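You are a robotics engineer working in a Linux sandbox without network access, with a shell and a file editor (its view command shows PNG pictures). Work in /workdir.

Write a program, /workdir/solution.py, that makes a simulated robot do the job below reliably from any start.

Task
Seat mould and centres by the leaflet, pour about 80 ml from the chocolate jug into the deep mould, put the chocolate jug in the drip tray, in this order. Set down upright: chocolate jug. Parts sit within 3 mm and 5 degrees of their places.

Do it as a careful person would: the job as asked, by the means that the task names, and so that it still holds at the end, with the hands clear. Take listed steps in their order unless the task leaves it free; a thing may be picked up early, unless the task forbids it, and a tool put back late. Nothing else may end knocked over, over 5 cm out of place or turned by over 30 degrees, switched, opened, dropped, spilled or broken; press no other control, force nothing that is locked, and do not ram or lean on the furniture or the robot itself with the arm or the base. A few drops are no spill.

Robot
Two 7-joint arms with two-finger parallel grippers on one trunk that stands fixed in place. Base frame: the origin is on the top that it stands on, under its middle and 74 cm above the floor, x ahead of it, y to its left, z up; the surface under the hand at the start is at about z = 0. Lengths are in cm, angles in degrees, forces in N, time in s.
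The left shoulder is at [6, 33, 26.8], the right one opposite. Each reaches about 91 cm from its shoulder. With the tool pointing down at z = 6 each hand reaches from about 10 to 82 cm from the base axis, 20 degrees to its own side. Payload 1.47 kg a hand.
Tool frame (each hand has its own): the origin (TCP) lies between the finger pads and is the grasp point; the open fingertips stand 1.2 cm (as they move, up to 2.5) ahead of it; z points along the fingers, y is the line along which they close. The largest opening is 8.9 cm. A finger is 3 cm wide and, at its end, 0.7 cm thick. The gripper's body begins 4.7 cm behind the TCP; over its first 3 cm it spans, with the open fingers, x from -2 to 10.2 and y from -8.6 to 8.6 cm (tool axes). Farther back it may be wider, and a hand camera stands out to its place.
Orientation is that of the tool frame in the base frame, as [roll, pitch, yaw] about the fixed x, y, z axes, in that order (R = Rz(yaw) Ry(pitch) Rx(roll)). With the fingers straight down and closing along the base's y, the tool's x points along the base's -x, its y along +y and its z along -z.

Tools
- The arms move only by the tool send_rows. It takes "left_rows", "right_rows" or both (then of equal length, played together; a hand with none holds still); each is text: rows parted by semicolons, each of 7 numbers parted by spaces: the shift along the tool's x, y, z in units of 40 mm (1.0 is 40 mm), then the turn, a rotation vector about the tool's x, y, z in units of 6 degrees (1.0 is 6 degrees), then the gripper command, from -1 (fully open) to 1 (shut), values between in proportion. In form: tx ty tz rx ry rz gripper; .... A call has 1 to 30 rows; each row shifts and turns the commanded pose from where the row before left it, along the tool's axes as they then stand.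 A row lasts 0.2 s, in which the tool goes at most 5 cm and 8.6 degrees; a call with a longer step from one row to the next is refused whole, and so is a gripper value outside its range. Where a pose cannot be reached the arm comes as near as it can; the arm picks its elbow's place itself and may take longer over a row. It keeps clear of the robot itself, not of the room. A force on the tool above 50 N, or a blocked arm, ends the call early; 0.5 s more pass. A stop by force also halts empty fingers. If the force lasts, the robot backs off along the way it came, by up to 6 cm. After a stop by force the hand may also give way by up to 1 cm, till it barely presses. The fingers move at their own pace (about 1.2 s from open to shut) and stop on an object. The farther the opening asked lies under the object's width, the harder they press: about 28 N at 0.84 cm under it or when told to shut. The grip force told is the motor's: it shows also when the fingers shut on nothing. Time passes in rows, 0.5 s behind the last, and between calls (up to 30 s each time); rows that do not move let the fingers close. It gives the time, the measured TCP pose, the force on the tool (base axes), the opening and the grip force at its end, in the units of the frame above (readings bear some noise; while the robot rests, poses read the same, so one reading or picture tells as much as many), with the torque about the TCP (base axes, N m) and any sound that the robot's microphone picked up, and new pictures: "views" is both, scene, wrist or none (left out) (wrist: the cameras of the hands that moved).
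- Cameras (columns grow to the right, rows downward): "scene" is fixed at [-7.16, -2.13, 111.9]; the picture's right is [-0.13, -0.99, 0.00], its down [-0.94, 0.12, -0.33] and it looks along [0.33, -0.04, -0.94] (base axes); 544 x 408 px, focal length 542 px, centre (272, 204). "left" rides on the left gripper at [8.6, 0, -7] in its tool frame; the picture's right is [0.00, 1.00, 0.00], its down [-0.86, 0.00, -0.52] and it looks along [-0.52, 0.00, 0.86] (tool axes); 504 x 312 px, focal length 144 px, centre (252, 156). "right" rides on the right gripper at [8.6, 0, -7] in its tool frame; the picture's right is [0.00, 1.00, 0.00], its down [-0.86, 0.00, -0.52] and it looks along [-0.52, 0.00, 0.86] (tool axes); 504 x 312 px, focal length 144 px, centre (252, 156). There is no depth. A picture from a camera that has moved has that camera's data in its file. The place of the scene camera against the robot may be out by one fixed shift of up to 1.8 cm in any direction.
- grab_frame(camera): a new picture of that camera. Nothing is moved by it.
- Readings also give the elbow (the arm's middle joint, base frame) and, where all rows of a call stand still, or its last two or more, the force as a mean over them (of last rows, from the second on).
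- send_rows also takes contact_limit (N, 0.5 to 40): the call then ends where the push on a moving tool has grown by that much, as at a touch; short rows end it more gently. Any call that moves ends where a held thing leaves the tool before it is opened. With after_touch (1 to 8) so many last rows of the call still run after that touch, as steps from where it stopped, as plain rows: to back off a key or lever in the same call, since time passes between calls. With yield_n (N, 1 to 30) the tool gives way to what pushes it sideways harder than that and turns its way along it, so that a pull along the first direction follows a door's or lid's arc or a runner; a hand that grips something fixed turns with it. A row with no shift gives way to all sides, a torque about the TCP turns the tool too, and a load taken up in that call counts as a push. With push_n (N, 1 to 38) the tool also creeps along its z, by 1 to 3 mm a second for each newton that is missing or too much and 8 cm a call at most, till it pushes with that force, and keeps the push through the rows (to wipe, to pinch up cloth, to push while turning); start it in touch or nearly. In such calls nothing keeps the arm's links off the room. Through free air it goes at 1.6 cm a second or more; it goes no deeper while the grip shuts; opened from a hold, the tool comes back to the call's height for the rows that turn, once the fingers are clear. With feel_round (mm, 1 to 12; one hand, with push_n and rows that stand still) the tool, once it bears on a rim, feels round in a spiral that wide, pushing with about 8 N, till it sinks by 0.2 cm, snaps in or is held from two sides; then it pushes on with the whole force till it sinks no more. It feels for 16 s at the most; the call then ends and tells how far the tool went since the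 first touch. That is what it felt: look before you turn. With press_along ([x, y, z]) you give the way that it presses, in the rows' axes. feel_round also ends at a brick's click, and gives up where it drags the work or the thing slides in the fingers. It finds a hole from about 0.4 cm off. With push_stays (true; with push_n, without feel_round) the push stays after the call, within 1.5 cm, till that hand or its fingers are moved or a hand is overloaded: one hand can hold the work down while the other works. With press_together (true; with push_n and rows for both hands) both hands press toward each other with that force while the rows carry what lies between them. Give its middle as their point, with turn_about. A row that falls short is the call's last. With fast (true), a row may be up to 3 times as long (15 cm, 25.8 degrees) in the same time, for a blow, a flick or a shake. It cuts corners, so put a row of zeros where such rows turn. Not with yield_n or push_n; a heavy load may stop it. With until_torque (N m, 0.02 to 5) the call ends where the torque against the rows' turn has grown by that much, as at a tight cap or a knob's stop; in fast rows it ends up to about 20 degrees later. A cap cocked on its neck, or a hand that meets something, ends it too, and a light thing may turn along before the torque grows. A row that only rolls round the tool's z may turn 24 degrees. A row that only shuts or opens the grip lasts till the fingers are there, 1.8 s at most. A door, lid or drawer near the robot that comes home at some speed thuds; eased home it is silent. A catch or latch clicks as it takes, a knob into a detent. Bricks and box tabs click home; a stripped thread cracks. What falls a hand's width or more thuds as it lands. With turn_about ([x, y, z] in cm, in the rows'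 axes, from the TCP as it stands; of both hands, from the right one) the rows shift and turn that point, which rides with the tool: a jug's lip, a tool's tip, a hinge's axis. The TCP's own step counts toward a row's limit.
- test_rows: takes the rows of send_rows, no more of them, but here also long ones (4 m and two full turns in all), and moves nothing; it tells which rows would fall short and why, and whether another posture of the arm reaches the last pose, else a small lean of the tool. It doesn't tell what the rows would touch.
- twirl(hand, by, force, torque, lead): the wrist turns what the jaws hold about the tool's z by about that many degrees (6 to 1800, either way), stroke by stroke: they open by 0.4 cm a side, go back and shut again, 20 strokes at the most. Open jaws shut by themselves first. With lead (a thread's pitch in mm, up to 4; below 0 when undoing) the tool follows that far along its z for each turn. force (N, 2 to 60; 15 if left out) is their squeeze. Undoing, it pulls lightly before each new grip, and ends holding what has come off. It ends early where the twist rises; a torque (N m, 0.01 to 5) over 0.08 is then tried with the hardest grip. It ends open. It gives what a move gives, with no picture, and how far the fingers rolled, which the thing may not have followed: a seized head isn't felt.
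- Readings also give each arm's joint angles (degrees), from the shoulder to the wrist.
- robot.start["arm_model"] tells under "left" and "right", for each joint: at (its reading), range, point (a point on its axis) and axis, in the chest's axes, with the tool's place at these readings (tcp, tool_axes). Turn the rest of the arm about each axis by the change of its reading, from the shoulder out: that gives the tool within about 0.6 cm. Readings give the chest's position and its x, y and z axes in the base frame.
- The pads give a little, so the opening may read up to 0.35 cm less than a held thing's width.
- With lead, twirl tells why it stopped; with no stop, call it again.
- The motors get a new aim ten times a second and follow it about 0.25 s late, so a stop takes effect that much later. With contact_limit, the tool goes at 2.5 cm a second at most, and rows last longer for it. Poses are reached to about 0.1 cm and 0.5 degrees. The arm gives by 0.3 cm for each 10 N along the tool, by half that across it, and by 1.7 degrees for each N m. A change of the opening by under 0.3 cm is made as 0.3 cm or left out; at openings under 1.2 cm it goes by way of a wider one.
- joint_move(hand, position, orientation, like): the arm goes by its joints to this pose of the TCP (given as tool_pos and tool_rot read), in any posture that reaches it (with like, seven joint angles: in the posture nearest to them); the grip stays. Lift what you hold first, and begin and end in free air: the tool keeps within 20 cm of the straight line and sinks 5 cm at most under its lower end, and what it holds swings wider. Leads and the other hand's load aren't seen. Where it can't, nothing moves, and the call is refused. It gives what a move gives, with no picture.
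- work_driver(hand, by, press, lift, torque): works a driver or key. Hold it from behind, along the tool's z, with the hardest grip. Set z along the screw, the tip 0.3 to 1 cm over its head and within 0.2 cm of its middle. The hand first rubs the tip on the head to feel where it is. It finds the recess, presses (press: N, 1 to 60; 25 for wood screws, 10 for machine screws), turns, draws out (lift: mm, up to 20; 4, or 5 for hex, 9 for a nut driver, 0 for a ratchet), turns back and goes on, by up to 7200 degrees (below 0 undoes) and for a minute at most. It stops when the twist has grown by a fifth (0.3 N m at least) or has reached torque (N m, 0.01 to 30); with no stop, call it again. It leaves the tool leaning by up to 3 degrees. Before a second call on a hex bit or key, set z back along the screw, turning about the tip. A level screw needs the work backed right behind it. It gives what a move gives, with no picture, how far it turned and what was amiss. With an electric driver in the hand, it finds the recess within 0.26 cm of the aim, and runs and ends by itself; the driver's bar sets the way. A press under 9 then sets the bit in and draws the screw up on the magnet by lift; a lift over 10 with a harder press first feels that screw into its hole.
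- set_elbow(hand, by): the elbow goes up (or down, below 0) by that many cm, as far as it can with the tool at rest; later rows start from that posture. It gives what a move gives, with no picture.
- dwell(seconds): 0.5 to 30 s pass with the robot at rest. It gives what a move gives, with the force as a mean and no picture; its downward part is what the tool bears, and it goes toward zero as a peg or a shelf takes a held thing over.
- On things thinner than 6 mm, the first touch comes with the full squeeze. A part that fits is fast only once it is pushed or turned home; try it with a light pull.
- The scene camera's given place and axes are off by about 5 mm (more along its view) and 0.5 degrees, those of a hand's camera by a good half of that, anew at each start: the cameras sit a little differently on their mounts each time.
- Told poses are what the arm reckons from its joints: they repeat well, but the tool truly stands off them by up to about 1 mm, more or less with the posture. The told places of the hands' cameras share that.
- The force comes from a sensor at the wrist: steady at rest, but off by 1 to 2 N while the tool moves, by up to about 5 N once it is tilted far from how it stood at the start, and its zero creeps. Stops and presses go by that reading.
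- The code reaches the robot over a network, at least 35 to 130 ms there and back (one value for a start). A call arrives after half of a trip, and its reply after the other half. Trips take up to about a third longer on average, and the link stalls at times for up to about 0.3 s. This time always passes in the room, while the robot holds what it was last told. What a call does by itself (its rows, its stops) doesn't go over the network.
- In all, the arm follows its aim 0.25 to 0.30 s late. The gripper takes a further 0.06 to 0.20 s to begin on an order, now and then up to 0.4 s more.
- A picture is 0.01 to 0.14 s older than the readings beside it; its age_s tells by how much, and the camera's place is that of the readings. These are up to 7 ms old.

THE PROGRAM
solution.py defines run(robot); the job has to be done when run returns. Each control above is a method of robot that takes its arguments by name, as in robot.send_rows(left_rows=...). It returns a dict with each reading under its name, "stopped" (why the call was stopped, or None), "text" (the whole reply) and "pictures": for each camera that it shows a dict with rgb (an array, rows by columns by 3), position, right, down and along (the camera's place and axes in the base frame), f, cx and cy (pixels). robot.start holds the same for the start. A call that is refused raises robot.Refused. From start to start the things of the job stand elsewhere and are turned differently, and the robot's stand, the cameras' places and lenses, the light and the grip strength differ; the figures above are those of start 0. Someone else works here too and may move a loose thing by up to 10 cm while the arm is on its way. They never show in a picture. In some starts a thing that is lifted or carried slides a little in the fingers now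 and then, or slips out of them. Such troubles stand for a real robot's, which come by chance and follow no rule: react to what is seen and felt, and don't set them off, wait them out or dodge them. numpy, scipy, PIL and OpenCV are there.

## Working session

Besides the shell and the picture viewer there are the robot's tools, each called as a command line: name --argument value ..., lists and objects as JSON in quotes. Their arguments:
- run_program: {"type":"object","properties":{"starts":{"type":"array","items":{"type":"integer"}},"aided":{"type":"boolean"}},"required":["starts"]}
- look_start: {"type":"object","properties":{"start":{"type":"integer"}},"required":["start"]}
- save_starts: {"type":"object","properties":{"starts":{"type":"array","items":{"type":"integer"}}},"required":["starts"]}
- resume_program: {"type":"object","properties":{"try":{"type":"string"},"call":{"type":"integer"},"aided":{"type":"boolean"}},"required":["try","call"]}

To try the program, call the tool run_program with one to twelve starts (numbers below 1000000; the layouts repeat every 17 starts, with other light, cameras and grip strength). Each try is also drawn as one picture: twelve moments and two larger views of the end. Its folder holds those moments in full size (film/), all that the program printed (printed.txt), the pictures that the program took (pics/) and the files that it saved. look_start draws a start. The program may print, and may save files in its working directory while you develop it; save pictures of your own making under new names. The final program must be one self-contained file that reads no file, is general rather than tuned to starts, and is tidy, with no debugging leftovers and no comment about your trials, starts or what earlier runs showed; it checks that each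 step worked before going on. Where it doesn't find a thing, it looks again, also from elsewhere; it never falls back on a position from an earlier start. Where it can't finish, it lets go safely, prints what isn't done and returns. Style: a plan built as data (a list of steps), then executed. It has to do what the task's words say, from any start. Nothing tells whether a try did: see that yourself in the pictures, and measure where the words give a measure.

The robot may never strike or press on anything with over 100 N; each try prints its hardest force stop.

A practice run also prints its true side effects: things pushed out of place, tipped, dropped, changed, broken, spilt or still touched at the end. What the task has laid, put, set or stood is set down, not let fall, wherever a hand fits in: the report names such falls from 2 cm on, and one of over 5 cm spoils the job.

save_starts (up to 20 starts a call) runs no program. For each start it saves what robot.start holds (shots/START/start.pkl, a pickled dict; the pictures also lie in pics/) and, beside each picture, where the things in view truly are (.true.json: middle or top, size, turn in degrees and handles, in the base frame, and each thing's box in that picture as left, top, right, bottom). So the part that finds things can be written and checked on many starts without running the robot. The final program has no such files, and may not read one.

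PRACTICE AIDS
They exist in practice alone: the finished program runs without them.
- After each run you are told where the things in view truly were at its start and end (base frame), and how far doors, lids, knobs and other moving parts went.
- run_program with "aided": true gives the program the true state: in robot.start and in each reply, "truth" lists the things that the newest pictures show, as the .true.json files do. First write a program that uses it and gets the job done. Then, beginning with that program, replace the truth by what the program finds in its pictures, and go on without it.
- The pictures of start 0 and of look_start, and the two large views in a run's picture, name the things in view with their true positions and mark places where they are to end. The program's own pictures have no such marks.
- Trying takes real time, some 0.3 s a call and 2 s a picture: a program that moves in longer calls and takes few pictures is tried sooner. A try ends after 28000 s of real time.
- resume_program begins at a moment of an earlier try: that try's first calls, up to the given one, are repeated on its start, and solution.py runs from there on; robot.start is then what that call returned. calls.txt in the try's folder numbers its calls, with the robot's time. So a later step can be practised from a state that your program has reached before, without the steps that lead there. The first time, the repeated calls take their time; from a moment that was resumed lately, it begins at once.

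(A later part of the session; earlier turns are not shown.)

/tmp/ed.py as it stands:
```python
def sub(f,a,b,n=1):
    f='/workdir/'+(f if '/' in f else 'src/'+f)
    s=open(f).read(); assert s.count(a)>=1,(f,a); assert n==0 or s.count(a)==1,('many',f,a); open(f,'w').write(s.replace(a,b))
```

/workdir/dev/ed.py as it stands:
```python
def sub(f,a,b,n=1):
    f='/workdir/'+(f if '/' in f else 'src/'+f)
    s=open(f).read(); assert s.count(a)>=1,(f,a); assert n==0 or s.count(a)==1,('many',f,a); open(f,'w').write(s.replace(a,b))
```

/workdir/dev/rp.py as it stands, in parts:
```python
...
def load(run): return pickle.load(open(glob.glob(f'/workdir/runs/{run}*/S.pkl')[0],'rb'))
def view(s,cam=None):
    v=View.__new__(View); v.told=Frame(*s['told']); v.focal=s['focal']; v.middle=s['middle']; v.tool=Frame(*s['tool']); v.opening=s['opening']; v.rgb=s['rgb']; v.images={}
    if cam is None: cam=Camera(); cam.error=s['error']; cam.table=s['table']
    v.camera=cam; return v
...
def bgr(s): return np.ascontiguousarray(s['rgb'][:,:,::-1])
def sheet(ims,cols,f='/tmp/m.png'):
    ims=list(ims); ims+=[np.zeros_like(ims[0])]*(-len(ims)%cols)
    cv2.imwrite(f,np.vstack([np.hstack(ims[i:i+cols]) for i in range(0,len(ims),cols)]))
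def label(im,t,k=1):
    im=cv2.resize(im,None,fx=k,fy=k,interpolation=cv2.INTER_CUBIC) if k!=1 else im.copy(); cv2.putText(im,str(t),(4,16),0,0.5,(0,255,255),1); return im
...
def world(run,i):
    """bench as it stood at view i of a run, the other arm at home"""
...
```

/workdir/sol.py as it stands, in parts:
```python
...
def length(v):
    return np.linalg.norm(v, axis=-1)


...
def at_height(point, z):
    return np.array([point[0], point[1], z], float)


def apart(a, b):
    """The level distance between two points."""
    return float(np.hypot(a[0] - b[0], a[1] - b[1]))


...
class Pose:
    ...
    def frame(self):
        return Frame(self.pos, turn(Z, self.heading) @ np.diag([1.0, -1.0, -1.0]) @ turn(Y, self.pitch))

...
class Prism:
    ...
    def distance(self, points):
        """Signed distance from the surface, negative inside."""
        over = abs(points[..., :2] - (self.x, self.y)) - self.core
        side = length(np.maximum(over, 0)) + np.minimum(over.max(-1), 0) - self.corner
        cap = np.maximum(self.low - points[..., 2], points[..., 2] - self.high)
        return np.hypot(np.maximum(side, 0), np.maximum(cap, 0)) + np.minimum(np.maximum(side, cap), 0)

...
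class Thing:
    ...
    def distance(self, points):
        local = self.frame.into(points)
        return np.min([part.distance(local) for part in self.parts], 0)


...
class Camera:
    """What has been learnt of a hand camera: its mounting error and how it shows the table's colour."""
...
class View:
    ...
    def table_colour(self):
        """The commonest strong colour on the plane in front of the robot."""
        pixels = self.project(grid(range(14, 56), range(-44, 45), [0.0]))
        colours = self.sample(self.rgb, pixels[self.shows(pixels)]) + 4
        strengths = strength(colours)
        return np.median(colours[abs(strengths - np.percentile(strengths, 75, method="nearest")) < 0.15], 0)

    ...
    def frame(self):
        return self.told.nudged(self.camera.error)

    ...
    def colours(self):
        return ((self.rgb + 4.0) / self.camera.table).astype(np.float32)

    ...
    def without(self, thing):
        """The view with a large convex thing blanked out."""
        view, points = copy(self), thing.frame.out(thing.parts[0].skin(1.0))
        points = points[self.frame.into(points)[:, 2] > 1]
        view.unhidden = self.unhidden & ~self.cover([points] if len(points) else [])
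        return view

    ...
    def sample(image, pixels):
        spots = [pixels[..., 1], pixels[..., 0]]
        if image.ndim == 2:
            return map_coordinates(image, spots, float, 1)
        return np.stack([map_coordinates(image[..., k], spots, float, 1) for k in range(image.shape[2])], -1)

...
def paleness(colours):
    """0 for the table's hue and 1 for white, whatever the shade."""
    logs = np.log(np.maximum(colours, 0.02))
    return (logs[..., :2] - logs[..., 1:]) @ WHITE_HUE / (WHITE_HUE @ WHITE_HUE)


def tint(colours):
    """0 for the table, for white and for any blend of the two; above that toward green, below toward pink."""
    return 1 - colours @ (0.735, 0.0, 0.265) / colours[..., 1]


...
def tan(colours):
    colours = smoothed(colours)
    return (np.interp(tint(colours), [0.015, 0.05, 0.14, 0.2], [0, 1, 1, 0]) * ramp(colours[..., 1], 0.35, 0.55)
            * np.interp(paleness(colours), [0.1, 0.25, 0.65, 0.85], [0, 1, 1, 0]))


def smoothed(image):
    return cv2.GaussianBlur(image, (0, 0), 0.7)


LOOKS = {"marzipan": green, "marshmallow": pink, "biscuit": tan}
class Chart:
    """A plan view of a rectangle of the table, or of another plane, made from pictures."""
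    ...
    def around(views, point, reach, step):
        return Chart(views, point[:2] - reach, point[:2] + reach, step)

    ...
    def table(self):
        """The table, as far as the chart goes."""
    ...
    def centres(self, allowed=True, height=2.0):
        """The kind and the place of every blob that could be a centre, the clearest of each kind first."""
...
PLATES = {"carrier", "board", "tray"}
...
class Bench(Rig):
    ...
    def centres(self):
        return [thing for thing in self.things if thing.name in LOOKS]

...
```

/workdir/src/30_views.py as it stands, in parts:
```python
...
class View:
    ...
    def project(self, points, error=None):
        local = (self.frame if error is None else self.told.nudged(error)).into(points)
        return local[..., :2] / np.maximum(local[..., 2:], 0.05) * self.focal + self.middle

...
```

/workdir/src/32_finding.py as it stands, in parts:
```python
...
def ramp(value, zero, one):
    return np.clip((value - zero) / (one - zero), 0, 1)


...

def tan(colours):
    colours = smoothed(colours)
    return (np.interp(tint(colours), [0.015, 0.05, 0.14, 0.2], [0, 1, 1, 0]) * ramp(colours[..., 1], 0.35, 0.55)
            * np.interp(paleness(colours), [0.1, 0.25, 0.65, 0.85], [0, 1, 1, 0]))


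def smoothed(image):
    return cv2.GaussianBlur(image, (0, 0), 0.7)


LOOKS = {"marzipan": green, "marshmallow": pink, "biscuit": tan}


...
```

```bash
cd /workdir && ./py - <<'E'
from rp import *
S=load('051_start5014')
for i in (15,20,50,56,65,80):
    s=S[i]; print(i,s['tag'],s['hand'],s['table'],[np.round(p[:2],0).tolist() for n,p,r in s['things'] if n=='biscuit'])
ims=[]
for i in (2,3,4,5,6,7,50,56,57):
    s=S[i]; im=bgr(s).copy(); v=view(s)
    for n,p,r in S[50 if i<50 else i]['things']:
        if n=='biscuit':
            u=v.project(p); 
            if np.isfinite(u).all() and abs(u).max()<2000: cv2.circle(im,tuple(u.astype(int)),7,(255,0,0),1)
    ims.append(label(im,f"{i} {s['hand']}"))
sheet(ims,3)
E
cat src/30_views.py | sed -n 1,140p
```

```text
15 observe<locate<seat_mould right [240.76 151.31  72.33] [[-6.0, -26.0], [44.0, 3.0], [-5.0, -6.0], [30.0, 38.0], [31.0, 33.0], [31.0, 28.0], [12.0, 38.0], [10.0, 14.0], [2.0, 7.0], [7.0, 42.0], [20.0, 59.0], [13.0, 4.0], [3.0, -25.0], [3.0, -22.0], [8.0, 5.0]]
20 observe<locate<seat_mould right [240.76 151.31  72.33] [[-6.0, -26.0], [44.0, 3.0], [-5.0, -6.0], [30.0, 38.0], [31.0, 33.0], [31.0, 28.0], [12.0, 38.0], [10.0, 14.0], [2.0, 7.0], [7.0, 42.0], [20.0, 59.0], [13.0, 4.0], [3.0, -25.0], [3.0, -22.0], [8.0, 5.0]]
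50 observe<study<_studyw right [240.76 151.31  72.33] [[-6.0, -26.0], [44.0, 3.0], [-5.0, -6.0], [30.0, 38.0], [31.0, 33.0], [31.0, 28.0], [12.0, 38.0], [10.0, 14.0], [2.0, 7.0], [7.0, 42.0], [20.0, 59.0], [13.0, 4.0], [3.0, -25.0], [3.0, -22.0], [8.0, 5.0], [21.0, 21.0], [18.0, 21.0], [10.0, 40.0], [14.0, 43.0]]
56 observe<study<_studyw right [240.76 151.31  72.33] [[-6.0, -26.0], [35.0, -7.0], [-5.0, -6.0], [30.0, 38.0], [31.0, 33.0], [31.0, 28.0], [12.0, 38.0], [10.0, 14.0], [2.0, 7.0], [7.0, 42.0], [20.0, 59.0], [3.0, -25.0], [3.0, -22.0], [21.0, 21.0], [18.0, 21.0], [10.0, 40.0], [14.0, 43.0], [38.0, 6.0], [45.0, 9.0]]
65 observe<study<_studyw right [240.76 151.31  72.33] [[-6.0, -26.0], [35.0, -7.0], [-5.0, -6.0], [30.0, 38.0], [31.0, 33.0], [31.0, 28.0], [12.0, 38.0], [7.0, 42.0], [20.0, 59.0], [10.0, 40.0], [14.0, 43.0], [7.0, 21.0]]
80 observe<study<_studyw left [195.79 122.5   56.72] [[-6.0, -26.0], [35.0, -7.0], [30.0, 38.0], [30.0, -0.0], [26.0, -8.0], [12.0, 38.0], [7.0, 42.0], [20.0, 59.0], [10.0, 40.0], [14.0, 43.0], [27.0, 17.0]]
# ---------------------------------------------------------------- pictures


class Camera:
    """What has been learnt of a hand camera: its mounting error and how it shows the table's colour."""

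    def __init__(self):
        self.error = np.zeros(6)
        self.table = None


HAND_BODY = grid([-2.0, 2.1], [-7.0, 7.0], [-4.6, -8.0])


def hand_hulls(opening):
    """Convex pieces, in tool axes, that hide the scene from the hand's own camera."""
    tip, inner = fingertip(opening), opening / 2
    blade = grid([-1.5, 1.5], [inner, inner + 0.7], [tip, tip - 4.0])
    back = grid([-1.5, 1.5], [inner + 0.3, inner + 1.35], [tip - 1.9, tip - 5.5])
    link = np.concatenate([grid([-1.5, 1.8], [inner + 0.7, inner + 2.3], [tip - 4.0]),
                           grid([-1.5, 1.8], [min(inner + 0.7, 1.5 + inner / 2), 7.0 + inner / 2], [-6.0])])
    return [piece * (1, side, 1) for piece in (blade, back, link) for side in (1, -1)] + [HAND_BODY]


def strength(colours):
    return np.log(colours.max(-1) / colours.min(-1))


class View:
    """A picture from a hand camera, with its colours told relative to the table's."""

    def __init__(self, picture, camera, tool, opening):
        axes = np.array([picture["right"], picture["down"], picture["along"]]).T
        self.told = Frame(np.array(picture["position"]), Rotation.from_matrix(axes).as_matrix())
        self.focal, self.middle = picture["f"], np.array([picture["cx"], picture["cy"]]) - 0.5
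        self.camera, self.tool, self.opening = camera, tool, opening
        self.rgb, self.images = picture["rgb"], {}

    def table_colour(self):
        """The commonest strong colour on the plane in front of the robot."""
        pixels = self.project(grid(range(14, 56), range(-44, 45), [0.0]))
        colours = self.sample(self.rgb, pixels[self.shows(pixels)]) + 4
        strengths = strength(colours)
        return np.median(colours[abs(strengths - np.percentile(strengths, 75, method="nearest")) < 0.15], 0)

    @property
    def frame(self):
        return self.told.nudged(self.camera.error)

    @property
    def colours(self):
        return ((self.rgb + 4.0) / self.camera.table).astype(np.float32)

    def filtered(self, cue):
        if cue not in self.images:
            self.images[cue] = cue(self.colours)
        return self.images[cue]

    def project(self, points, error=None):
        local = (self.frame if error is None else self.told.nudged(error)).into(points)
        return local[..., :2] / np.maximum(local[..., 2:], 0.05) * self.focal + self.middle

    def cover(self, hulls, margin=2):
        """A mask of the pixels that some convex pieces take up."""
        mask = np.zeros(self.rgb.shape[:2], np.uint8)
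        for hull in hulls:
            cv2.fillConvexPoly(mask, cv2.convexHull(self.project(hull).round().astype(np.int32)), 1)
        return cv2.dilate(mask, np.ones((2 * margin + 1,) * 2, np.uint8)) > 0

    @cached_property
    def unhidden(self):
        return ~self.cover([self.tool.out(hull) for hull in hand_hulls(self.opening)])

    def past_fingers(self):
        """The view for a thing between the fingers, which they cannot hide."""
        view = copy(self)
        view.unhidden = ~self.cover([self.tool.out(HAND_BODY)])
        return view

    def without(self, thing):
        """The view with a large convex thing blanked out."""
        view, points = copy(self), thing.frame.out(thing.parts[0].skin(1.0))
        points = points[self.frame.into(points)[:, 2] > 1]
        view.unhidden = self.unhidden & ~self.cover([points] if len(points) else [])
        return view

    @staticmethod
    def sample(image, pixels):
        spots = [pixels[..., 1], pixels[..., 0]]
        if image.ndim == 2:
            return map_coordinates(image, spots, float, 1)
        return np.stack([map_coordinates(image[..., k], spots, float, 1) for k in range(image.shape[2])], -1)

    def shows(self, pixels):
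        return self.sample(self.unhidden.view(np.uint8), pixels) > 0.99
```

View /tmp/m.png

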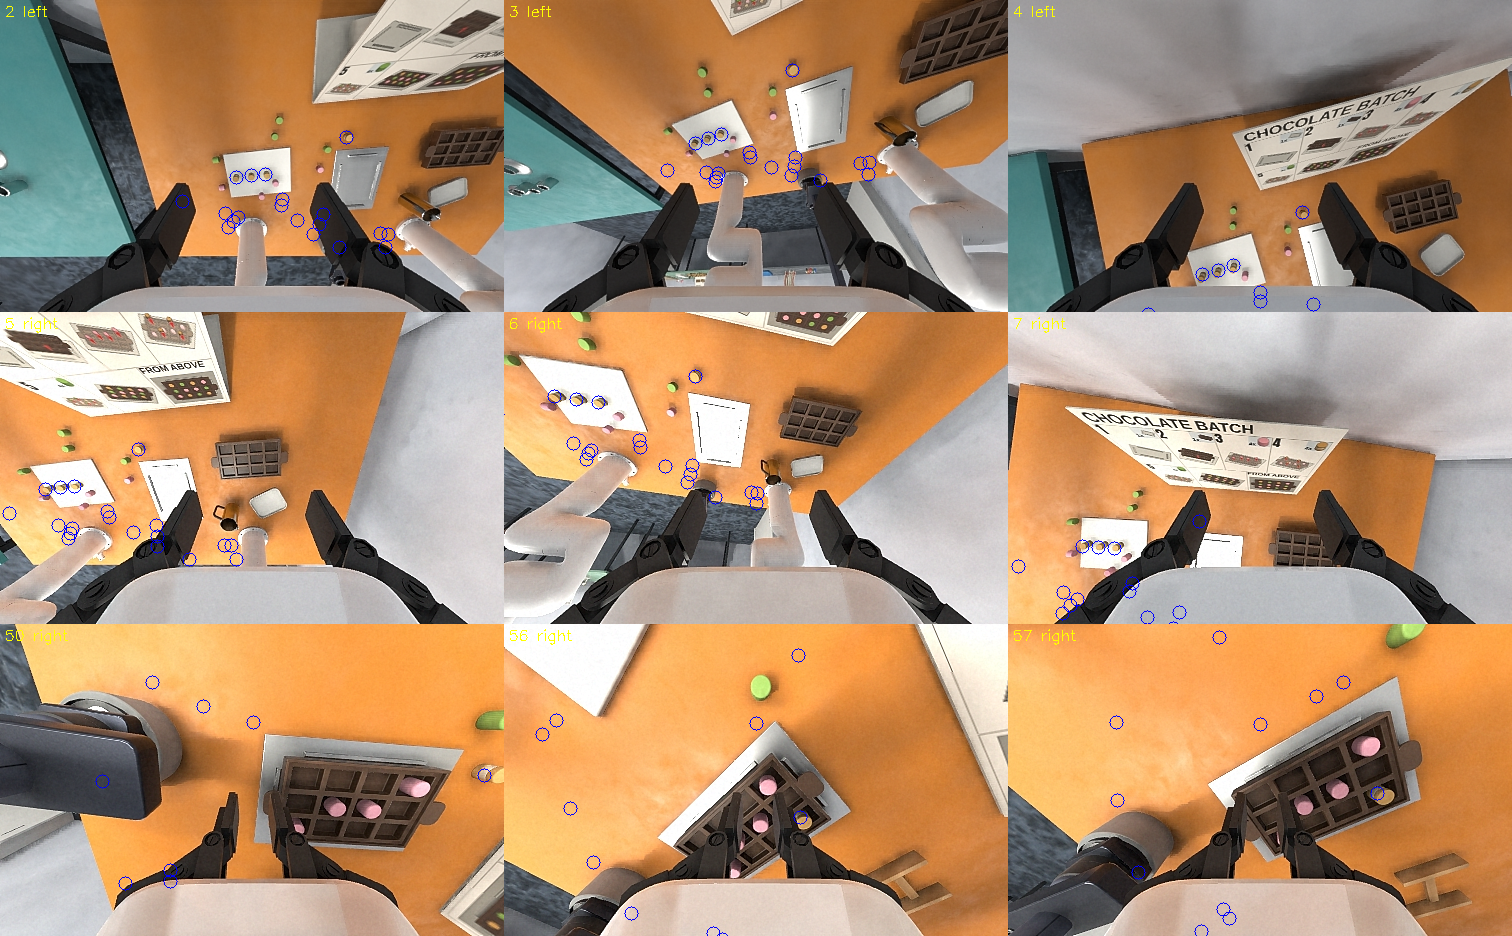

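```bash
cd /workdir && cat dev/surv.py; ./py - <<'E'
from rp import *
S=load('051_start5014')
for i,pts in ((56,[(38,6),(45,9),(21,21),(35,-7)]),(50,[(21,21),(18,21),(10,14),(44.4,3.1)]),(6,[(12,38),(10,14),(20,59),(3,-25),(44.4,3.1),(31.1,33.1)])):
    s=S[i]; v=view(s)
    for p in pts:
        u=v.project(np.array([*p,2.5 if p in((35,-7),(31.1,33.1)) else 2.])); c=v.sample(smoothed(s['rgb'].astype('f4')),u[None])[0]; r=(c+4)/s['table']
        print(i,p,c,r,'tint',tint(r).round(3),'pale',paleness(r).round(2))
for r in sorted(glob.glob('runs/0[345]*/S.pkl')):
    try: S=pickle.load(open(r,'rb'))
    except Exception as e: continue
    if not isinstance(S,list) or len(S)<30 or 'things' not in S[16]: continue
    T={s['hand']:s['table'] for s in S[10:]}
    n=[sum(t[0] in LOOKS for t in s['things']) for s in S[10:]]
    print(r[5:18],{k[0]:v.round().tolist() for k,v in T.items() if v is not None},'centres',n[6],max(n))
E
```

```text
"""replays the survey of a run from its first views"""
from rp import *
def resurvey(run, quiet=False):
    S=load(run); r=Sim(run); b=r.b=Bench(r)
    S=[s for s in S if 'survey' in s['tag']][:8]
    views=[view(s,b.arms[s['hand']=='right'].camera) for s in S]
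    for camera in (arm.camera for arm in b.arms):
        camera.table = max((v.table_colour() for v in views if v.camera is camera), key=strength)
    chart=Chart(views); b.table=chart.table(); walls=list(chart.walls(b.table))
    return b,views,chart,walls
if __name__=='__main__':
    b,views,chart,walls=resurvey(sys.argv[1])
    print('table',b.table.frame.pos,b.table.frame.yaw,b.table.parts[0].long,b.table.parts[0].wide)
    for w in walls: print('wall',w.frame.pos,w.frame.yaw)
    for name in SIGNS:
        f=b.spot(name,chart); print(name,f and (f.pos,f.yaw))
        if f: b.things.append(Thing(name,f,PARTS[name]))
    sheet([cv2.resize((np.nan_to_num(chart.layer(l,0.),nan=.5)*255).astype(np.uint8)[::-1,::-1],None,fx=2,fy=2) for l in (not_table,pale)],2)
56 (38, 6) [254.32 167.8   84.97] [1.07 1.14 1.23] tint 0.018 pale 0.12
56 (45, 9) [254.68 177.08  82.69] [1.07 1.2  1.2 ] tint 0.075 pale 0.07
56 (21, 21) [254.55 181.34 101.88] [1.07 1.22 1.46] tint 0.039 pale 0.26
56 (35, -7) [203.79 158.46  93.99] [0.86 1.07 1.35] tint 0.075 pale 0.38
50 (21, 21) [0. 0. 0.] [0.02 0.03 0.06] tint -0.016 pale 0.92
50 (18, 21) [0. 0. 0.] [0.02 0.03 0.06] tint -0.016 pale 0.92
50 (10, 14) [0. 0. 0.] [0.02 0.03 0.06] tint -0.016 pale 0.92
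50 (44.4, 3.1) [254.89 220.23 132.31] [1.08 1.48 1.88] tint 0.13 pale 0.45Traceback (most recent call last):
  File "<stdin>", line 6, in <module>
TypeError: unsupported operand type(s) for /: 'float' and 'NoneType'
```

```bash
cd /workdir && ./py - <<'E'
from rp import *
for r in sorted(glob.glob('runs/0[345]*/S.pkl')):
    try: S=pickle.load(open(r,'rb'))
    except Exception as e: continue
    if not isinstance(S,list) or len(S)<30 or 'things' not in S[16] or 'survey' not in S[3]['tag']: continue
    T={s['hand']:s['table'] for s in S[10:]}
    n=[sum(t[0] in LOOKS for t in s['things']) for s in S[10:]]
    print(r[5:18],{k[0]:v.round().astype(int).tolist() for k,v in sorted(T.items()) if v is not None},'centres',n[6],max(n))
E
```

```text
036_start204/ {'l': [136, 94, 46], 'r': [154, 100, 50]} centres 12 12
036_start205/ {'l': [154, 101, 49], 'r': [132, 82, 38]} centres 11 12
036_start206/ {'l': [179, 113, 51], 'r': [192, 121, 55]} centres 14 14
036_start215/ {'l': [173, 100, 47], 'r': [172, 117, 63]} centres 12 13
036_start216/ {'l': [156, 100, 50], 'r': [150, 96, 50]} centres 12 12
036_start217/ {'l': [131, 85, 40], 'r': [157, 95, 44]} centres 12 12
036_start218/ {'l': [184, 114, 48], 'r': [178, 107, 46]} centres 14 17
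036_start219/ {'l': [160, 103, 50], 'r': [157, 96, 45]} centres 12 12
036_start220/ {'l': [162, 107, 53], 'r': [166, 110, 57]} centres 12 12
038_start307/ {'l': [172, 112, 53], 'r': [154, 105, 54]} centres 11 12
038_start309/ {'l': [177, 108, 49], 'r': [171, 108, 51]} centres 12 12
038_start310/ {'l': [171, 112, 53], 'r': [144, 109, 59]} centres 12 12
038_start311/ {'l': [152, 101, 54], 'r': [158, 98, 46]} centres 12 12
038_start312/ {'l': [184, 115, 55], 'r': [171, 108, 53]} centres 12 12
038_start314/ {'l': [159, 105, 62], 'r': [132, 83, 40]} centres 28 35
038_start317/ {'l': [155, 102, 51], 'r': [170, 110, 53]} centres 12 13
038_start318/ {'l': [184, 125, 61], 'r': [158, 102, 48]} centres 12 12
038_start319/ {'l': [158, 97, 43], 'r': [174, 108, 50]} centres 12 12
039_start307/ {'l': [172, 112, 53], 'r': [154, 105, 54]} centres 11 11
039_start310/ {'l': [171, 112, 53], 'r': [144, 109, 59]} centres 12 12
039_start314/ {'l': [142, 92, 47], 'r': [135, 85, 40]} centres 12 12
039_start317/ {'l': [155, 102, 51], 'r': [170, 110, 53]} centres 12 12
039_start318/ {'l': [184, 125, 61], 'r': [158, 102, 48]} centres 12 12
039_start320/ {'l': [175, 103, 44], 'r': [167, 103, 46]} centres 11 11
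039_start321/ {'l': [155, 102, 50], 'r': [149, 97, 49]} centres 12 12
039_start322/ {'l': [156, 96, 43], 'r': [147, 92, 42]} centres 12 12
040_start306/ {'l': [126, 80, 39], 'r': [156, 98, 50]} centres 12 12
040_start311/ {'l': [152, 101, 54], 'r': [151, 93, 43]} centres 12 12
040_start314/ {'l': [142, 92, 47], 'r': [135, 84, 40]} centres 12 12
041_start341/ {'l': [182, 118, 56], 'r': [180, 119, 60]} centres 12 12
041_start342/ {'l': [179, 107, 47], 'r': [145, 87, 40]} centres 12 12
041_start347/ {'l': [160, 106, 51], 'r': [143, 94, 48]} centres 12 12
041_start349/ {'l': [171, 113, 56], 'r': [194, 127, 64]} centres 12 12
041_start350/ {'l': [155, 98, 44], 'r': [156, 95, 42]} centres 12 12
041_start354/ {'l': [171, 111, 51], 'r': [173, 108, 51]} centres 11 12
041_start355/ {'l': [164, 101, 47], 'r': [168, 108, 55]} centres 12 12
041_start356/ {'l': [154, 96, 42], 'r': [157, 100, 49]} centres 9 12
045_start343/ {'l': [173, 109, 52], 'r': [155, 97, 46]} centres 9 12
045_start344/ {'l': [137, 88, 42], 'r': [154, 98, 47]} centres 12 12
045_start345/ {'l': [159, 98, 46], 'r': [170, 108, 47]} centres 12 13
045_start346/ {'l': [150, 96, 43], 'r': [144, 89, 40]} centres 13 13
045_start350/ {'l': [155, 98, 44], 'r': [156, 95, 42]} centres 12 12
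045_start356/ {'l': [154, 96, 42], 'r': [157, 100, 49]} centres 9 12
048_start348/ {'l': [130, 87, 44], 'r': [157, 98, 46]} centres 12 12
048_start351/ {'l': [142, 88, 40], 'r': [162, 103, 49]} centres 9 12
048_start352/ {'l': [156, 100, 47], 'r': [146, 92, 44]} centres 12 12
048_start353/ {'l': [162, 97, 41], 'r': [173, 103, 45]} centres 9 12
048_start357/ {'l': [163, 106, 52], 'r': [171, 120, 65]} centres 12 12
048_start362/ {'l': [177, 112, 59], 'r': [175, 113, 55]} centres 12 12
048_start365/ {'l': [160, 100, 47], 'r': [144, 90, 39]} centres 12 12
049_start5001 {'l': [155, 102, 46], 'r': [182, 120, 57]} centres 12 12
049_start5002 {'l': [145, 92, 43], 'r': [144, 92, 46]} centres 12 12
049_start5003 {'l': [150, 96, 49], 'r': [146, 91, 41]} centres 12 12
049_start5004 {'l': [151, 89, 39], 'r': [174, 112, 56]} centres 12 12
049_start5005 {'l': [176, 108, 50], 'r': [159, 100, 48]} centres 12 12
049_start5006 {'l': [170, 113, 58], 'r': [178, 111, 52]} centres 12 12
049_start5007 {'l': [175, 115, 55], 'r': [165, 106, 51]} centres 12 12
049_start5008 {'l': [151, 97, 46], 'r': [145, 90, 42]} centres 11 12
049_start5009 {'l': [139, 91, 44], 'r': [153, 93, 45]} centres 12 12
049_start5010 {'l': [181, 115, 54], 'r': [195, 127, 62]} centres 12 13
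051_start5014 {'l': [196, 123, 57], 'r': [241, 151, 72]} centres 23 30
051_start5017 {'l': [173, 113, 52], 'r': [160, 104, 48]} centres 10 12
```

```bash
cd /workdir && cat > dev/blobs.py <<'E'
"""scores of true and false centre blobs in surveys and close looks, also with brightened pictures"""
from rp import *
import sol
def bright(s,g):
    s=dict(s); s['rgb']=np.clip(s['rgb']*g,0,255).astype('u1'); return s
def blobs(chart,allowed):
    out=[]
    for kind,p in chart.centres(allowed):
        layer=np.nan_to_num(chart.layer(LOOKS[kind],2.0)).astype('f4'); r=length(chart.points-at_height(p,0))
        br=chart.layer(sol.paleness,2.0)
        out.append((kind,p,cv2.GaussianBlur(layer,(0,0),0.7/chart.step)[r<0.6].max(),layer[(r>2)&(r<3)].mean(),np.nanmean(br[r<0.8])-np.nanmedian(br[(r>2)&(r<3)])))
    return out
def setup(run,level):
    S=load(run); T={s['hand']:s['table'] for s in S[10:]}; g={h:1 if level is None else level/t[0] for h,t in T.items()}
    b,_,_=world(run,14); cams={h:Camera() for h in T}
    sv=[bright(s,g[s['hand']]) for s in S if 'survey' in s['tag']][:8]; views=[view(s,cams[s['hand']]) for s in sv]
    for c in cams.values(): c.table=max((v.table_colour() for v in views if v.camera is c),key=strength)
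    return S,g,b,cams,sv,views
def allowed(b,chart):
    chart.views=[v.without(b['leaflet']) for v in chart.views]; a=b.table.distance(chart.points)<0.01
    for t in b.things+b.fixtures:
        if t.name not in (*LOOKS,*PLATES,'mould'): a&=t.distance(chart.points+2*Z)>(3.0 if t.name=='jug' else 0.6)
    return a
def real(truth,kind,p): return any(kind in t['name'] and apart(t['centre'],p)<2 for t in truth if 'centre' in t['name'])
if __name__=='__main__':
    level=None if sys.argv[1]=='-' else float(sys.argv[1])
    for run in sys.argv[2:]:
        S,g,b,cams,sv,views=setup(run,level); chart=Chart(views,step=0.4); truth=[t for s in sv for t in s['truth']]
        B=blobs(chart,allowed(b,chart))
        print(run,{k:sum(real(truth,kk,p) for kk,p,*_ in B if kk==k) for k in LOOKS})
        for tf in (True,False): print('  ',tf,[(k[:4],*np.round(x,2).tolist()) for k,p,*x in B if real(truth,k,p)==tf and (k=='biscuit' or not tf)][:14])
E
./py dev/blobs.py - 051_start5014 036_start218 036_start206 045_start346 048_start351 048_start353 049_start5008; ./py dev/blobs.py 245 049_start5001 049_start5003 049_start5006 049_start5010
```

```text
051_start5014 {'marzipan': 4, 'marshmallow': 4, 'biscuit': 4}
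   True [('bisc', 0.6800000071525574, 0.0, 0.23999999463558197), ('bisc', 0.6100000143051147, 0.0, -0.47999998927116394), ('bisc', 0.5899999737739563, 0.0, -0.49000000953674316), ('bisc', 0.5799999833106995, 0.0, -0.5)]
   False [('bisc', 0.8199999928474426, 0.25, -0.019999999552965164), ('bisc', 0.8799999952316284, 0.30000001192092896, -0.30000001192092896), ('bisc', 0.49000000953674316, 0.30000001192092896, -0.009999999776482582), ('bisc', 0.47999998927116394, 0.2199999988079071, 0.029999999329447746), ('bisc', 0.47999998927116394, 0.2199999988079071, 0.019999999552965164), ('bisc', 0.49000000953674316, 0.3400000035762787, -0.029999999329447746), ('bisc', 0.46000000834465027, 0.28999999165534973, 0.03999999910593033), ('bisc', 0.4300000071525574, 0.33000001311302185, 0.0), ('bisc', 0.4000000059604645, 0.30000001192092896, 0.009999999776482582), ('bisc', 0.49000000953674316, 0.3400000035762787, -0.0), ('bisc', 0.47999998927116394, 0.3199999928474426, -0.029999999329447746), ('bisc', 0.4099999964237213, 0.1599999964237213, 0.029999999329447746)]
036_start218 {'marzipan': 4, 'marshmallow': 5, 'biscuit': 2}
   True [('bisc', 0.4399999976158142, 0.0, -0.5099999904632568), ('bisc', 0.4099999964237213, 0.0, -0.44999998807907104)]
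   False [('mars', 0.4000000059604645, 0.11999999731779099, -0.03999999910593033), ('bisc', 0.5699999928474426, 0.20999999344348907, -0.05000000074505806), ('bisc', 0.4399999976158142, 0.27000001072883606, -0.019999999552965164), ('bisc', 0.4000000059604645, 0.15000000596046448, -0.009999999776482582), ('bisc', 0.4099999964237213, 0.28999999165534973, -0.019999999552965164)]
036_start206 {'marzipan': 4, 'marshmallow': 4, 'biscuit': 4}
   True [('bisc', 0.47999998927116394, 0.0, -0.44999998807907104), ('bisc', 0.47999998927116394, 0.0, -0.5099999904632568), ('bisc', 0.46000000834465027, 0.0, -0.5), ('bisc', 0.38999998569488525, 0.0, -0.4699999988079071)]
   False [('bisc', 0.41999998688697815, 0.20000000298023224, -0.009999999776482582), ('bisc', 0.36000001430511475, 0.1899999976158142, -0.0)]
045_start346 {'marzipan': 4, 'marshmallow': 4, 'biscuit': 4}
   True [('bisc', 0.5600000023841858, 0.0, 0.07000000029802322), ('bisc', 0.46000000834465027, 0.0, -0.49000000953674316), ('bisc', 0.4399999976158142, 0.0, -0.49000000953674316), ('bisc', 0.4399999976158142, 0.0, -0.49000000953674316)]
   False [('mars', 0.3700000047683716, 0.12999999523162842, 0.1899999976158142)]
048_start351 {'marzipan': 4, 'marshmallow': 4, 'biscuit': 1}
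   True [('bisc', 0.36000001430511475, 0.0, -0.05000000074505806)]
   False []
048_start353 {'marzipan': 4, 'marshmallow': 4, 'biscuit': 1}
   True [('bisc', 0.4000000059604645, 0.009999999776482582, -0.5400000214576721)]
   False []
049_start5008 {'marzipan': 4, 'marshmallow': 4, 'biscuit': 3}
   True [('bisc', 0.5299999713897705, 0.0, 0.10000000149011612), ('bisc', 0.4099999964237213, 0.0, -0.4399999976158142), ('bisc', 0.3700000047683716, 0.0, -0.4099999964237213)]
   False []
049_start5001 {'marzipan': 4, 'marshmallow': 4, 'biscuit': 4}
   True [('bisc', 0.800000011920929, 0.0, 0.09000000357627869), ('bisc', 0.49000000953674316, 0.0, -0.4399999976158142), ('bisc', 0.4000000059604645, 0.0, -0.4699999988079071), ('bisc', 0.3799999952316284, 0.0, -0.44999998807907104)]
   False [('mars', 0.41999998688697815, 0.1599999964237213, 0.11999999731779099), ('bisc', 0.9100000262260437, 0.3400000035762787, -0.3400000035762787), ('bisc', 0.6100000143051147, 0.30000001192092896, 0.0), ('bisc', 0.5099999904632568, 0.20000000298023224, -0.019999999552965164), ('bisc', 0.41999998688697815, 0.09000000357627869, -0.2800000011920929)]
049_start5003 {'marzipan': 4, 'marshmallow': 4, 'biscuit': 4}
   True [('bisc', 0.699999988079071, 0.0, 0.46000000834465027), ('bisc', 0.6499999761581421, 0.0, -0.49000000953674316), ('bisc', 0.6100000143051147, 0.0, -0.4699999988079071), ('bisc', 0.6000000238418579, 0.0, -0.44999998807907104)]
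   False [('bisc', 0.6700000166893005, 0.25999999046325684, -0.18000000715255737), ('bisc', 0.6399999856948853, 0.3400000035762787, 0.05999999865889549), ('bisc', 0.47999998927116394, 0.33000001311302185, 0.009999999776482582), ('bisc', 0.41999998688697815, 0.17000000178813934, 0.05000000074505806), ('bisc', 0.41999998688697815, 0.25999999046325684, 0.03999999910593033), ('bisc', 0.4099999964237213, 0.25999999046325684, 0.009999999776482582), ('bisc', 0.4000000059604645, 0.05000000074505806, 0.23999999463558197), ('bisc', 0.38999998569488525, 0.15000000596046448, -0.03999999910593033), ('bisc', 0.5, 0.33000001311302185, 0.029999999329447746), ('bisc', 0.4399999976158142, 0.36000001430511475, 0.019999999552965164), ('bisc', 0.4099999964237213, 0.3199999928474426, 0.009999999776482582), ('bisc', 0.38999998569488525, 0.3400000035762787, -0.029999999329447746), ('bisc', 0.3700000047683716, 0.23000000417232513, -0.009999999776482582), ('bisc', 0.38999998569488525, 0.3400000035762787, 0.019999999552965164)]
049_start5006 {'marzipan': 4, 'marshmallow': 4, 'biscuit': 3}
   True [('bisc', 0.6600000262260437, 0.0, 0.30000001192092896), ('bisc', 0.6499999761581421, 0.0, 0.33000001311302185), ('bisc', 0.3799999952316284, 0.0, -0.44999998807907104)]
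   False [('bisc', 0.800000011920929, 0.2199999988079071, -0.5199999809265137), ('bisc', 0.5600000023841858, 0.33000001311302185, 0.03999999910593033), ('bisc', 0.5299999713897705, 0.3400000035762787, -0.03999999910593033), ('bisc', 0.49000000953674316, 0.3199999928474426, 0.0), ('bisc', 0.44999998807907104, 0.27000001072883606, 0.019999999552965164), ('bisc', 0.4300000071525574, 0.1599999964237213, -0.18000000715255737), ('bisc', 0.4099999964237213, 0.20999999344348907, 0.029999999329447746), ('bisc', 0.41999998688697815, 0.3400000035762787, 0.009999999776482582), ('bisc', 0.5299999713897705, 0.3400000035762787, 0.009999999776482582), ('bisc', 0.4000000059604645, 0.2199999988079071, -0.03999999910593033), ('bisc', 0.6299999952316284, 0.4000000059604645, -0.019999999552965164)]
049_start5010 {'marzipan': 4, 'marshmallow': 4, 'biscuit': 4}
   True [('bisc', 0.6600000262260437, 0.0, 0.1599999964237213), ('bisc', 0.5699999928474426, 0.0, -0.46000000834465027), ('bisc', 0.5400000214576721, 0.0, -0.44999998807907104), ('bisc', 0.5299999713897705, 0.009999999776482582, -0.47999998927116394)]
   False [('bisc', 0.5799999833106995, 0.30000001192092896, 0.0), ('bisc', 0.44999998807907104, 0.27000001072883606, -0.009999999776482582), ('bisc', 0.44999998807907104, 0.25999999046325684, -0.0), ('bisc', 0.4399999976158142, 0.2800000011920929, -0.009999999776482582), ('bisc', 0.4099999964237213, 0.2800000011920929, 0.009999999776482582), ('bisc', 0.46000000834465027, 0.27000001072883606, 0.03999999910593033), ('bisc', 0.4399999976158142, 0.3199999928474426, 0.029999999329447746), ('bisc', 0.5400000214576721, 0.30000001192092896, 0.09000000357627869), ('bisc', 0.4300000071525574, 0.30000001192092896, 0.0), ('bisc', 0.5099999904632568, 0.30000001192092896, -0.07000000029802322)]
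```

```bash
cd /workdir && cat > dev/blobs2.py <<'E'
from blobs import *
out=[]
runs=[r[5:].split('/')[0] for r in sorted(glob.glob('runs/0[45]*/S.pkl')) if r[5:8] in('041','045','048','049','051')]
for run in runs[int(sys.argv[1])::2]:
  for level in (None,245):
    if level and '5014' in run: continue
    S,g,b,cams,sv,views=setup(run,level); chart=Chart(views,step=0.4); truth=[t for s in sv for t in s['truth']]
    out+=[(run,level,'survey',k,real(truth,k,p),*x,p) for k,p,*x in blobs(chart,allowed(b,chart))]
    for i,s in enumerate(S):
        if s['tag'].startswith('observe<study<') and not S[i-1]['tag'].startswith('observe<study<'):
            b,_,_=world(run,i); c=cams[s['hand']]; c.error=s['error']; v=view(bright(s,g[s['hand']]),c)
            aim=v.frame.pos+v.frame.rot[:,2]*(1.5-v.frame.pos[2])/v.frame.rot[2,2]
            chart=Chart.around([v],aim,14,0.25); truth=s['truth']+S[i-1]['truth']+S[min(i+1,len(S)-1)]['truth']
            out+=[(run,level,i,k,real(truth,k,p),*x,p,apart(p,aim)) for k,p,*x in blobs(chart,allowed(b,chart))]
pickle.dump(out,open(f'/tmp/blobs{sys.argv[1]}.pkl','wb'))
E
(./py dev/blobs2.py 0 & ./py dev/blobs2.py 1; wait) 2>&1 | tail; ./py - <<'E'
from rp import *
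O=pickle.load(open('/tmp/blobs0.pkl','rb'))+pickle.load(open('/tmp/blobs1.pkl','rb'))
for sv in (True,False):
  for br in (False,True):
    for k in LOOKS:
        for tf in (True,False):
            A=np.array([o[5:7] for o in O if (o[2]=='survey')==sv and bool(o[1] or '5014' in o[0])==br and o[3]==k and o[4]==tf],float).reshape(-1,2)
            if len(A): print('survey' if sv else 'close','bright' if br else 'normal',k,tf,len(A),'ring pct',np.percentile(A[:,1],[5,50,95,99,100]),'kept',[int((A[:,0]-m*A[:,1]>t).sum()) for m,t in((1,.35),(2,.25),(2,.35),(3,.3))])
E
```

```text
  File "/workdir/dev/blobs2.py", line 7, in <module>
    S,g,b,cams,sv,views=setup(run,level); chart=Chart(views,step=0.4); truth=[t for s in sv for t in s['truth']]
                        ~~~~~^^^^^^^^^^^
  File "/workdir/dev/blobs.py", line 15, in setup
    b,_,_=world(run,14); cams={h:Camera() for h in T}
          ~~~~~^^^^^^^^
  File "/workdir/dev/rp.py", line 52, in world
    s=load(run)[i]; r=Sim(run); b=r.b=Bench(r)
      ~~~~~~~~~^^^
IndexError: list index out of rangeTraceback (most recent call last):
  File "<stdin>", line 2, in <module>
FileNotFoundError: [Errno 2] No such file or directory: '/tmp/blobs0.pkl'
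```

```bash
cd /workdir && sed -i "s/if r\[5:8\] in('041','045','048','049','051')\]/if r[5:8] in('041','045','048','049','051') and os.path.getsize(r)>2e7]/" dev/blobs2.py && (./py dev/blobs2.py 0 & ./py dev/blobs2.py 1; wait) 2>&1 | tail; cat > dev/blobs3.py <<'E'
from rp import *
O=pickle.load(open('/tmp/blobs0.pkl','rb'))+pickle.load(open('/tmp/blobs1.pkl','rb'))
for sv in (True,False):
  for br in (False,True):
    for k in LOOKS:
        for tf in (True,False):
            A=np.array([o[5:7] for o in O if (o[2]=='survey')==sv and bool(o[1] or '5014' in o[0])==br and o[3]==k and o[4]==tf],float).reshape(-1,2)
            if len(A): print('survey' if sv else 'close','bright' if br else 'normal',k,tf,len(A),'ring pct',np.percentile(A[:,1],[5,50,95,99,100]),'kept',[int((A[:,0]-m*A[:,1]>t).sum()) for m,t in((1,.35),(2,.25),(2,.35),(3,.3))])
E
./py dev/blobs3.py
```

```text
survey normal marzipan True 128 ring pct [0.   0.   0.01 0.02 0.02] kept [128, 128, 128, 128]
survey normal marshmallow True 128 ring pct [0.   0.   0.07 0.11 0.13] kept [128, 128, 128, 128]
survey normal marshmallow False 1 ring pct [0.13 0.13 0.13 0.13 0.13] kept [0, 0, 0, 0]
survey normal biscuit True 109 ring pct [0.   0.   0.02 0.02 0.06] kept [109, 109, 109, 109]
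survey normal biscuit False 3 ring pct [0.05 0.05 0.05 0.05 0.05] kept [3, 3, 2, 2]
survey bright marzipan True 132 ring pct [0.   0.   0.01 0.02 0.03] kept [132, 132, 132, 132]
survey bright marzipan False 11 ring pct [0.2  0.31 0.34 0.35 0.35] kept [0, 0, 0, 0]
survey bright marshmallow True 130 ring pct [0.   0.   0.08 0.13 0.16] kept [130, 130, 130, 130]
survey bright marshmallow False 5 ring pct [0.12 0.14 0.17 0.18 0.18] kept [0, 0, 0, 0]
survey bright biscuit True 109 ring pct [0.   0.   0.04 0.09 0.21] kept [108, 109, 106, 106]
survey bright biscuit False 404 ring pct [0.14 0.29 0.38 0.42 0.43] kept [80, 31, 6, 3]
close normal marzipan True 616 ring pct [0.   0.   0.01 0.09 0.2 ] kept [616, 615, 615, 612]
close normal marzipan False 2 ring pct [0. 0. 0. 0. 0.] kept [2, 2, 2, 2]
close normal marshmallow True 359 ring pct [0.   0.   0.08 0.19 0.22] kept [359, 359, 357, 350]
close normal marshmallow False 3 ring pct [0. 0. 0. 0. 0.] kept [3, 3, 3, 3]
close normal biscuit True 505 ring pct [0.   0.   0.02 0.09 0.18] kept [504, 504, 503, 501]
close bright marzipan True 629 ring pct [0.   0.   0.01 0.09 0.2 ] kept [629, 628, 628, 625]
close bright marzipan False 13 ring pct [0.   0.19 0.34 0.37 0.38] kept [5, 5, 5, 5]
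close bright marshmallow True 340 ring pct [0.   0.   0.13 0.2  0.23] kept [338, 339, 335, 327]
close bright marshmallow False 3 ring pct [0. 0. 0. 0. 0.] kept [3, 3, 3, 3]
close bright biscuit True 507 ring pct [0.   0.   0.02 0.07 0.18] kept [505, 506, 504, 504]
close bright biscuit False 693 ring pct [0.03 0.25 0.38 0.41 0.44] kept [474, 272, 146, 85]
```

```bash
cd /workdir && ./py - <<'E'
from rp import *
S=load('051_start5014')
def restored(s,lim):
    v=view(s); c=v.colours.copy(); sm=smoothed(c)
    burnt=(smoothed(s['rgb'][...,0].astype('f4'))>245)&(sm[...,2]<lim*sm[...,1])
    c[...,0]=np.where(burnt,np.maximum(c[...,0],(c[...,1]-.265*c[...,2])/.735),c[...,0]); return c
ims=[]
for i in (51,57,65,70):
    s=S[i]; g=lambda a:cv2.cvtColor((a*255).astype('u1'),cv2.COLOR_GRAY2BGR)
    c=smoothed(view(s).colours)
    ims+=[label(bgr(s),f"{i} {s['hand']}"),g(tan(view(s).colours)),g(tan(restored(s,1.2)))]
sheet(ims,3)
E
```

```text
(no output)
```

View /tmp/m.png

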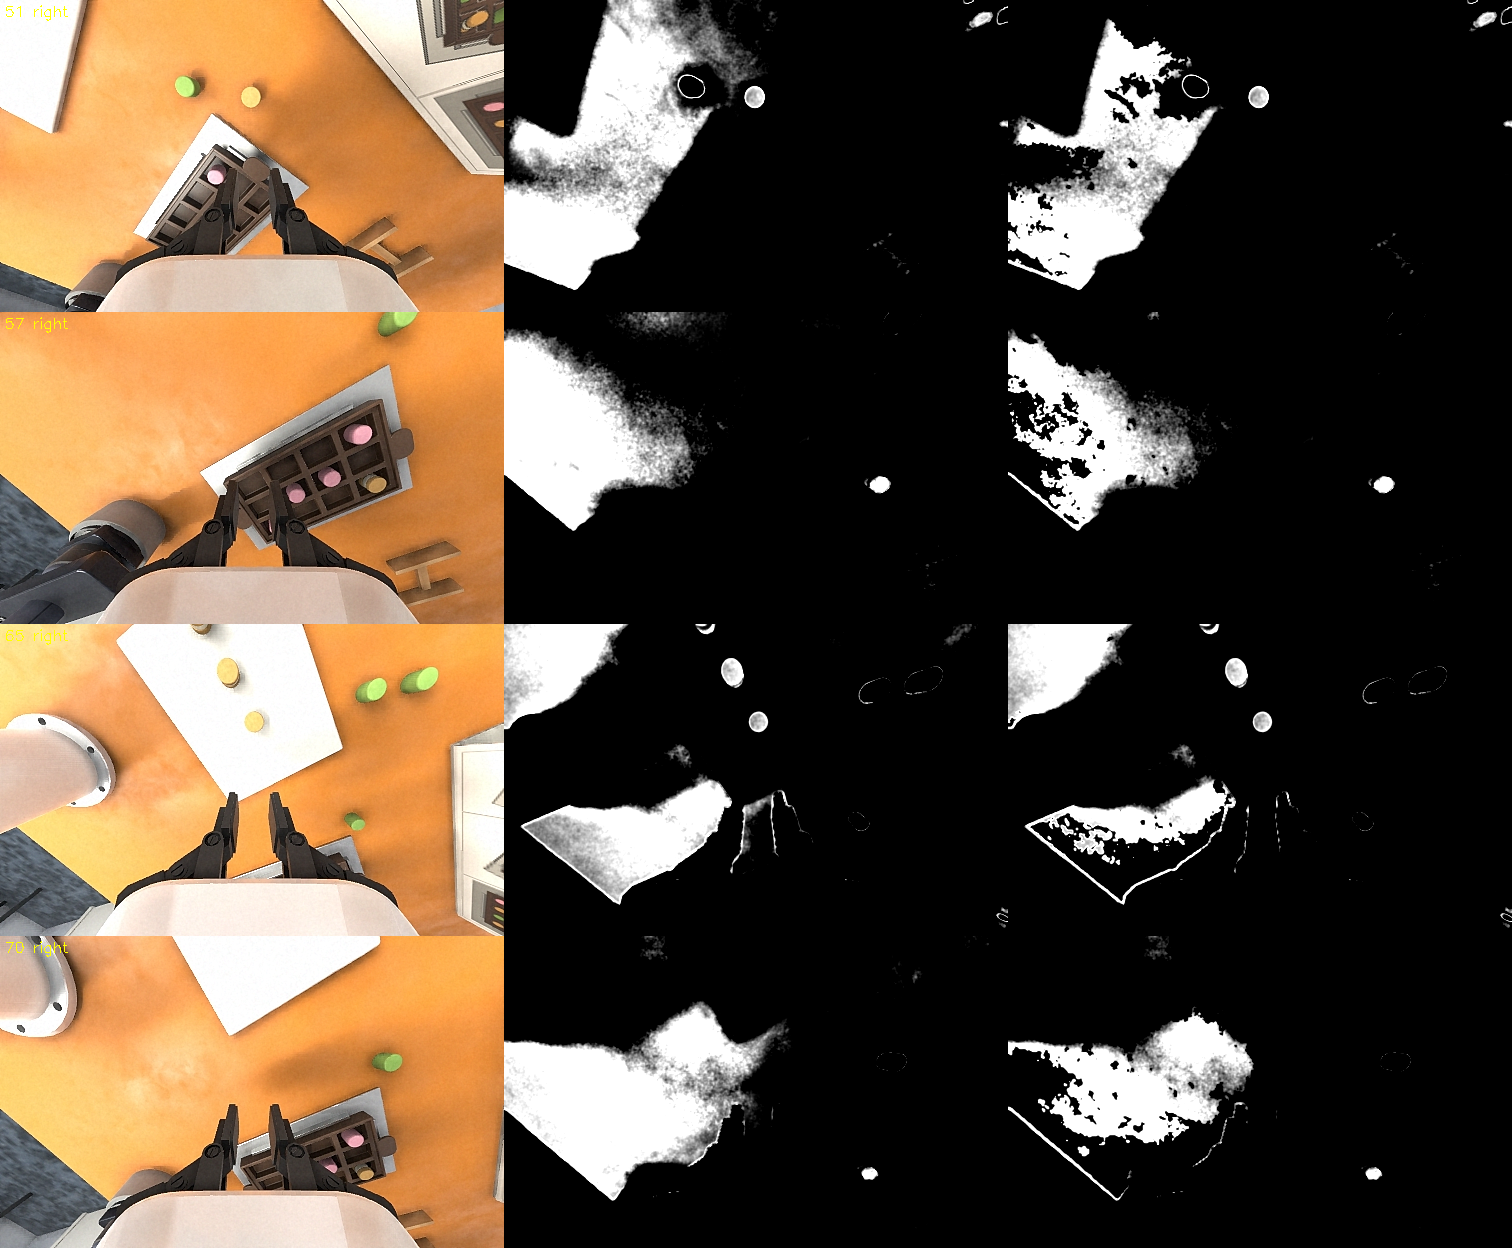

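```bash
cd /workdir && grep -n "LOOKS\[\|\btan\b" src/*.py | grep -v np.tan; ./py - <<'E'
from ed import sub
sub('32_finding.py','''def tan(colours):
    colours = smoothed(colours)
    return (np.interp(tint(colours), [0.015, 0.05, 0.14, 0.2], [0, 1, 1, 0]) * ramp(colours[..., 1], 0.35, 0.55)
            * np.interp(paleness(colours), [0.1, 0.25, 0.65, 0.85], [0, 1, 1, 0]))
''','''def tan(colours):
    """A biscuit's looks; it also has to stand out, since an overexposed table has the same hue."""
    colours = smoothed(colours)
    return (np.interp(tint(colours), [0.015, 0.05, 0.14, 0.2], [0, 1, 1, 0]) * ramp(colours[..., 1], 0.35, 0.55)
            * np.interp(paleness(colours), [0.1, 0.25, 0.65, 0.85], [0, 1, 1, 0]) * ramp(relief(colours), 0.08, 0.16))


def relief(colours):
    """How far each pixel's colour is from the commonest one round it."""
    levels = np.clip(160 + 60 * np.log(colours), 0, 255).astype(np.uint8)
    return length(levels.astype(np.float32) - cv2.medianBlur(levels, 41)) / 60
''')
E
./build.sh dev/log.py; (./py dev/blobs2.py 0 & ./py dev/blobs2.py 1; wait) 2>&1 | tail; ./py dev/blobs3.py | grep bisc
```

```text
src/32_finding.py:48:def tan(colours):
src/32_finding.py:58:LOOKS = {"marzipan": green, "marshmallow": pink, "biscuit": tan}
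survey normal biscuit True 105 ring pct [0.   0.   0.02 0.02 0.06] kept [105, 105, 105, 105]
survey normal biscuit False 2 ring pct [0.05 0.05 0.06 0.06 0.06] kept [1, 2, 1, 1]
survey bright biscuit True 104 ring pct [0.   0.   0.01 0.04 0.05] kept [104, 104, 103, 103]
survey bright biscuit False 585 ring pct [0.02 0.21 0.35 0.39 0.43] kept [335, 199, 105, 82]
close normal biscuit True 501 ring pct [0.   0.   0.02 0.08 0.17] kept [500, 500, 499, 497]
close bright biscuit True 500 ring pct [0.   0.   0.02 0.07 0.15] kept [498, 499, 498, 498]
close bright biscuit False 192 ring pct [0.   0.05 0.17 0.2  0.27] kept [140, 153, 103, 105]
```

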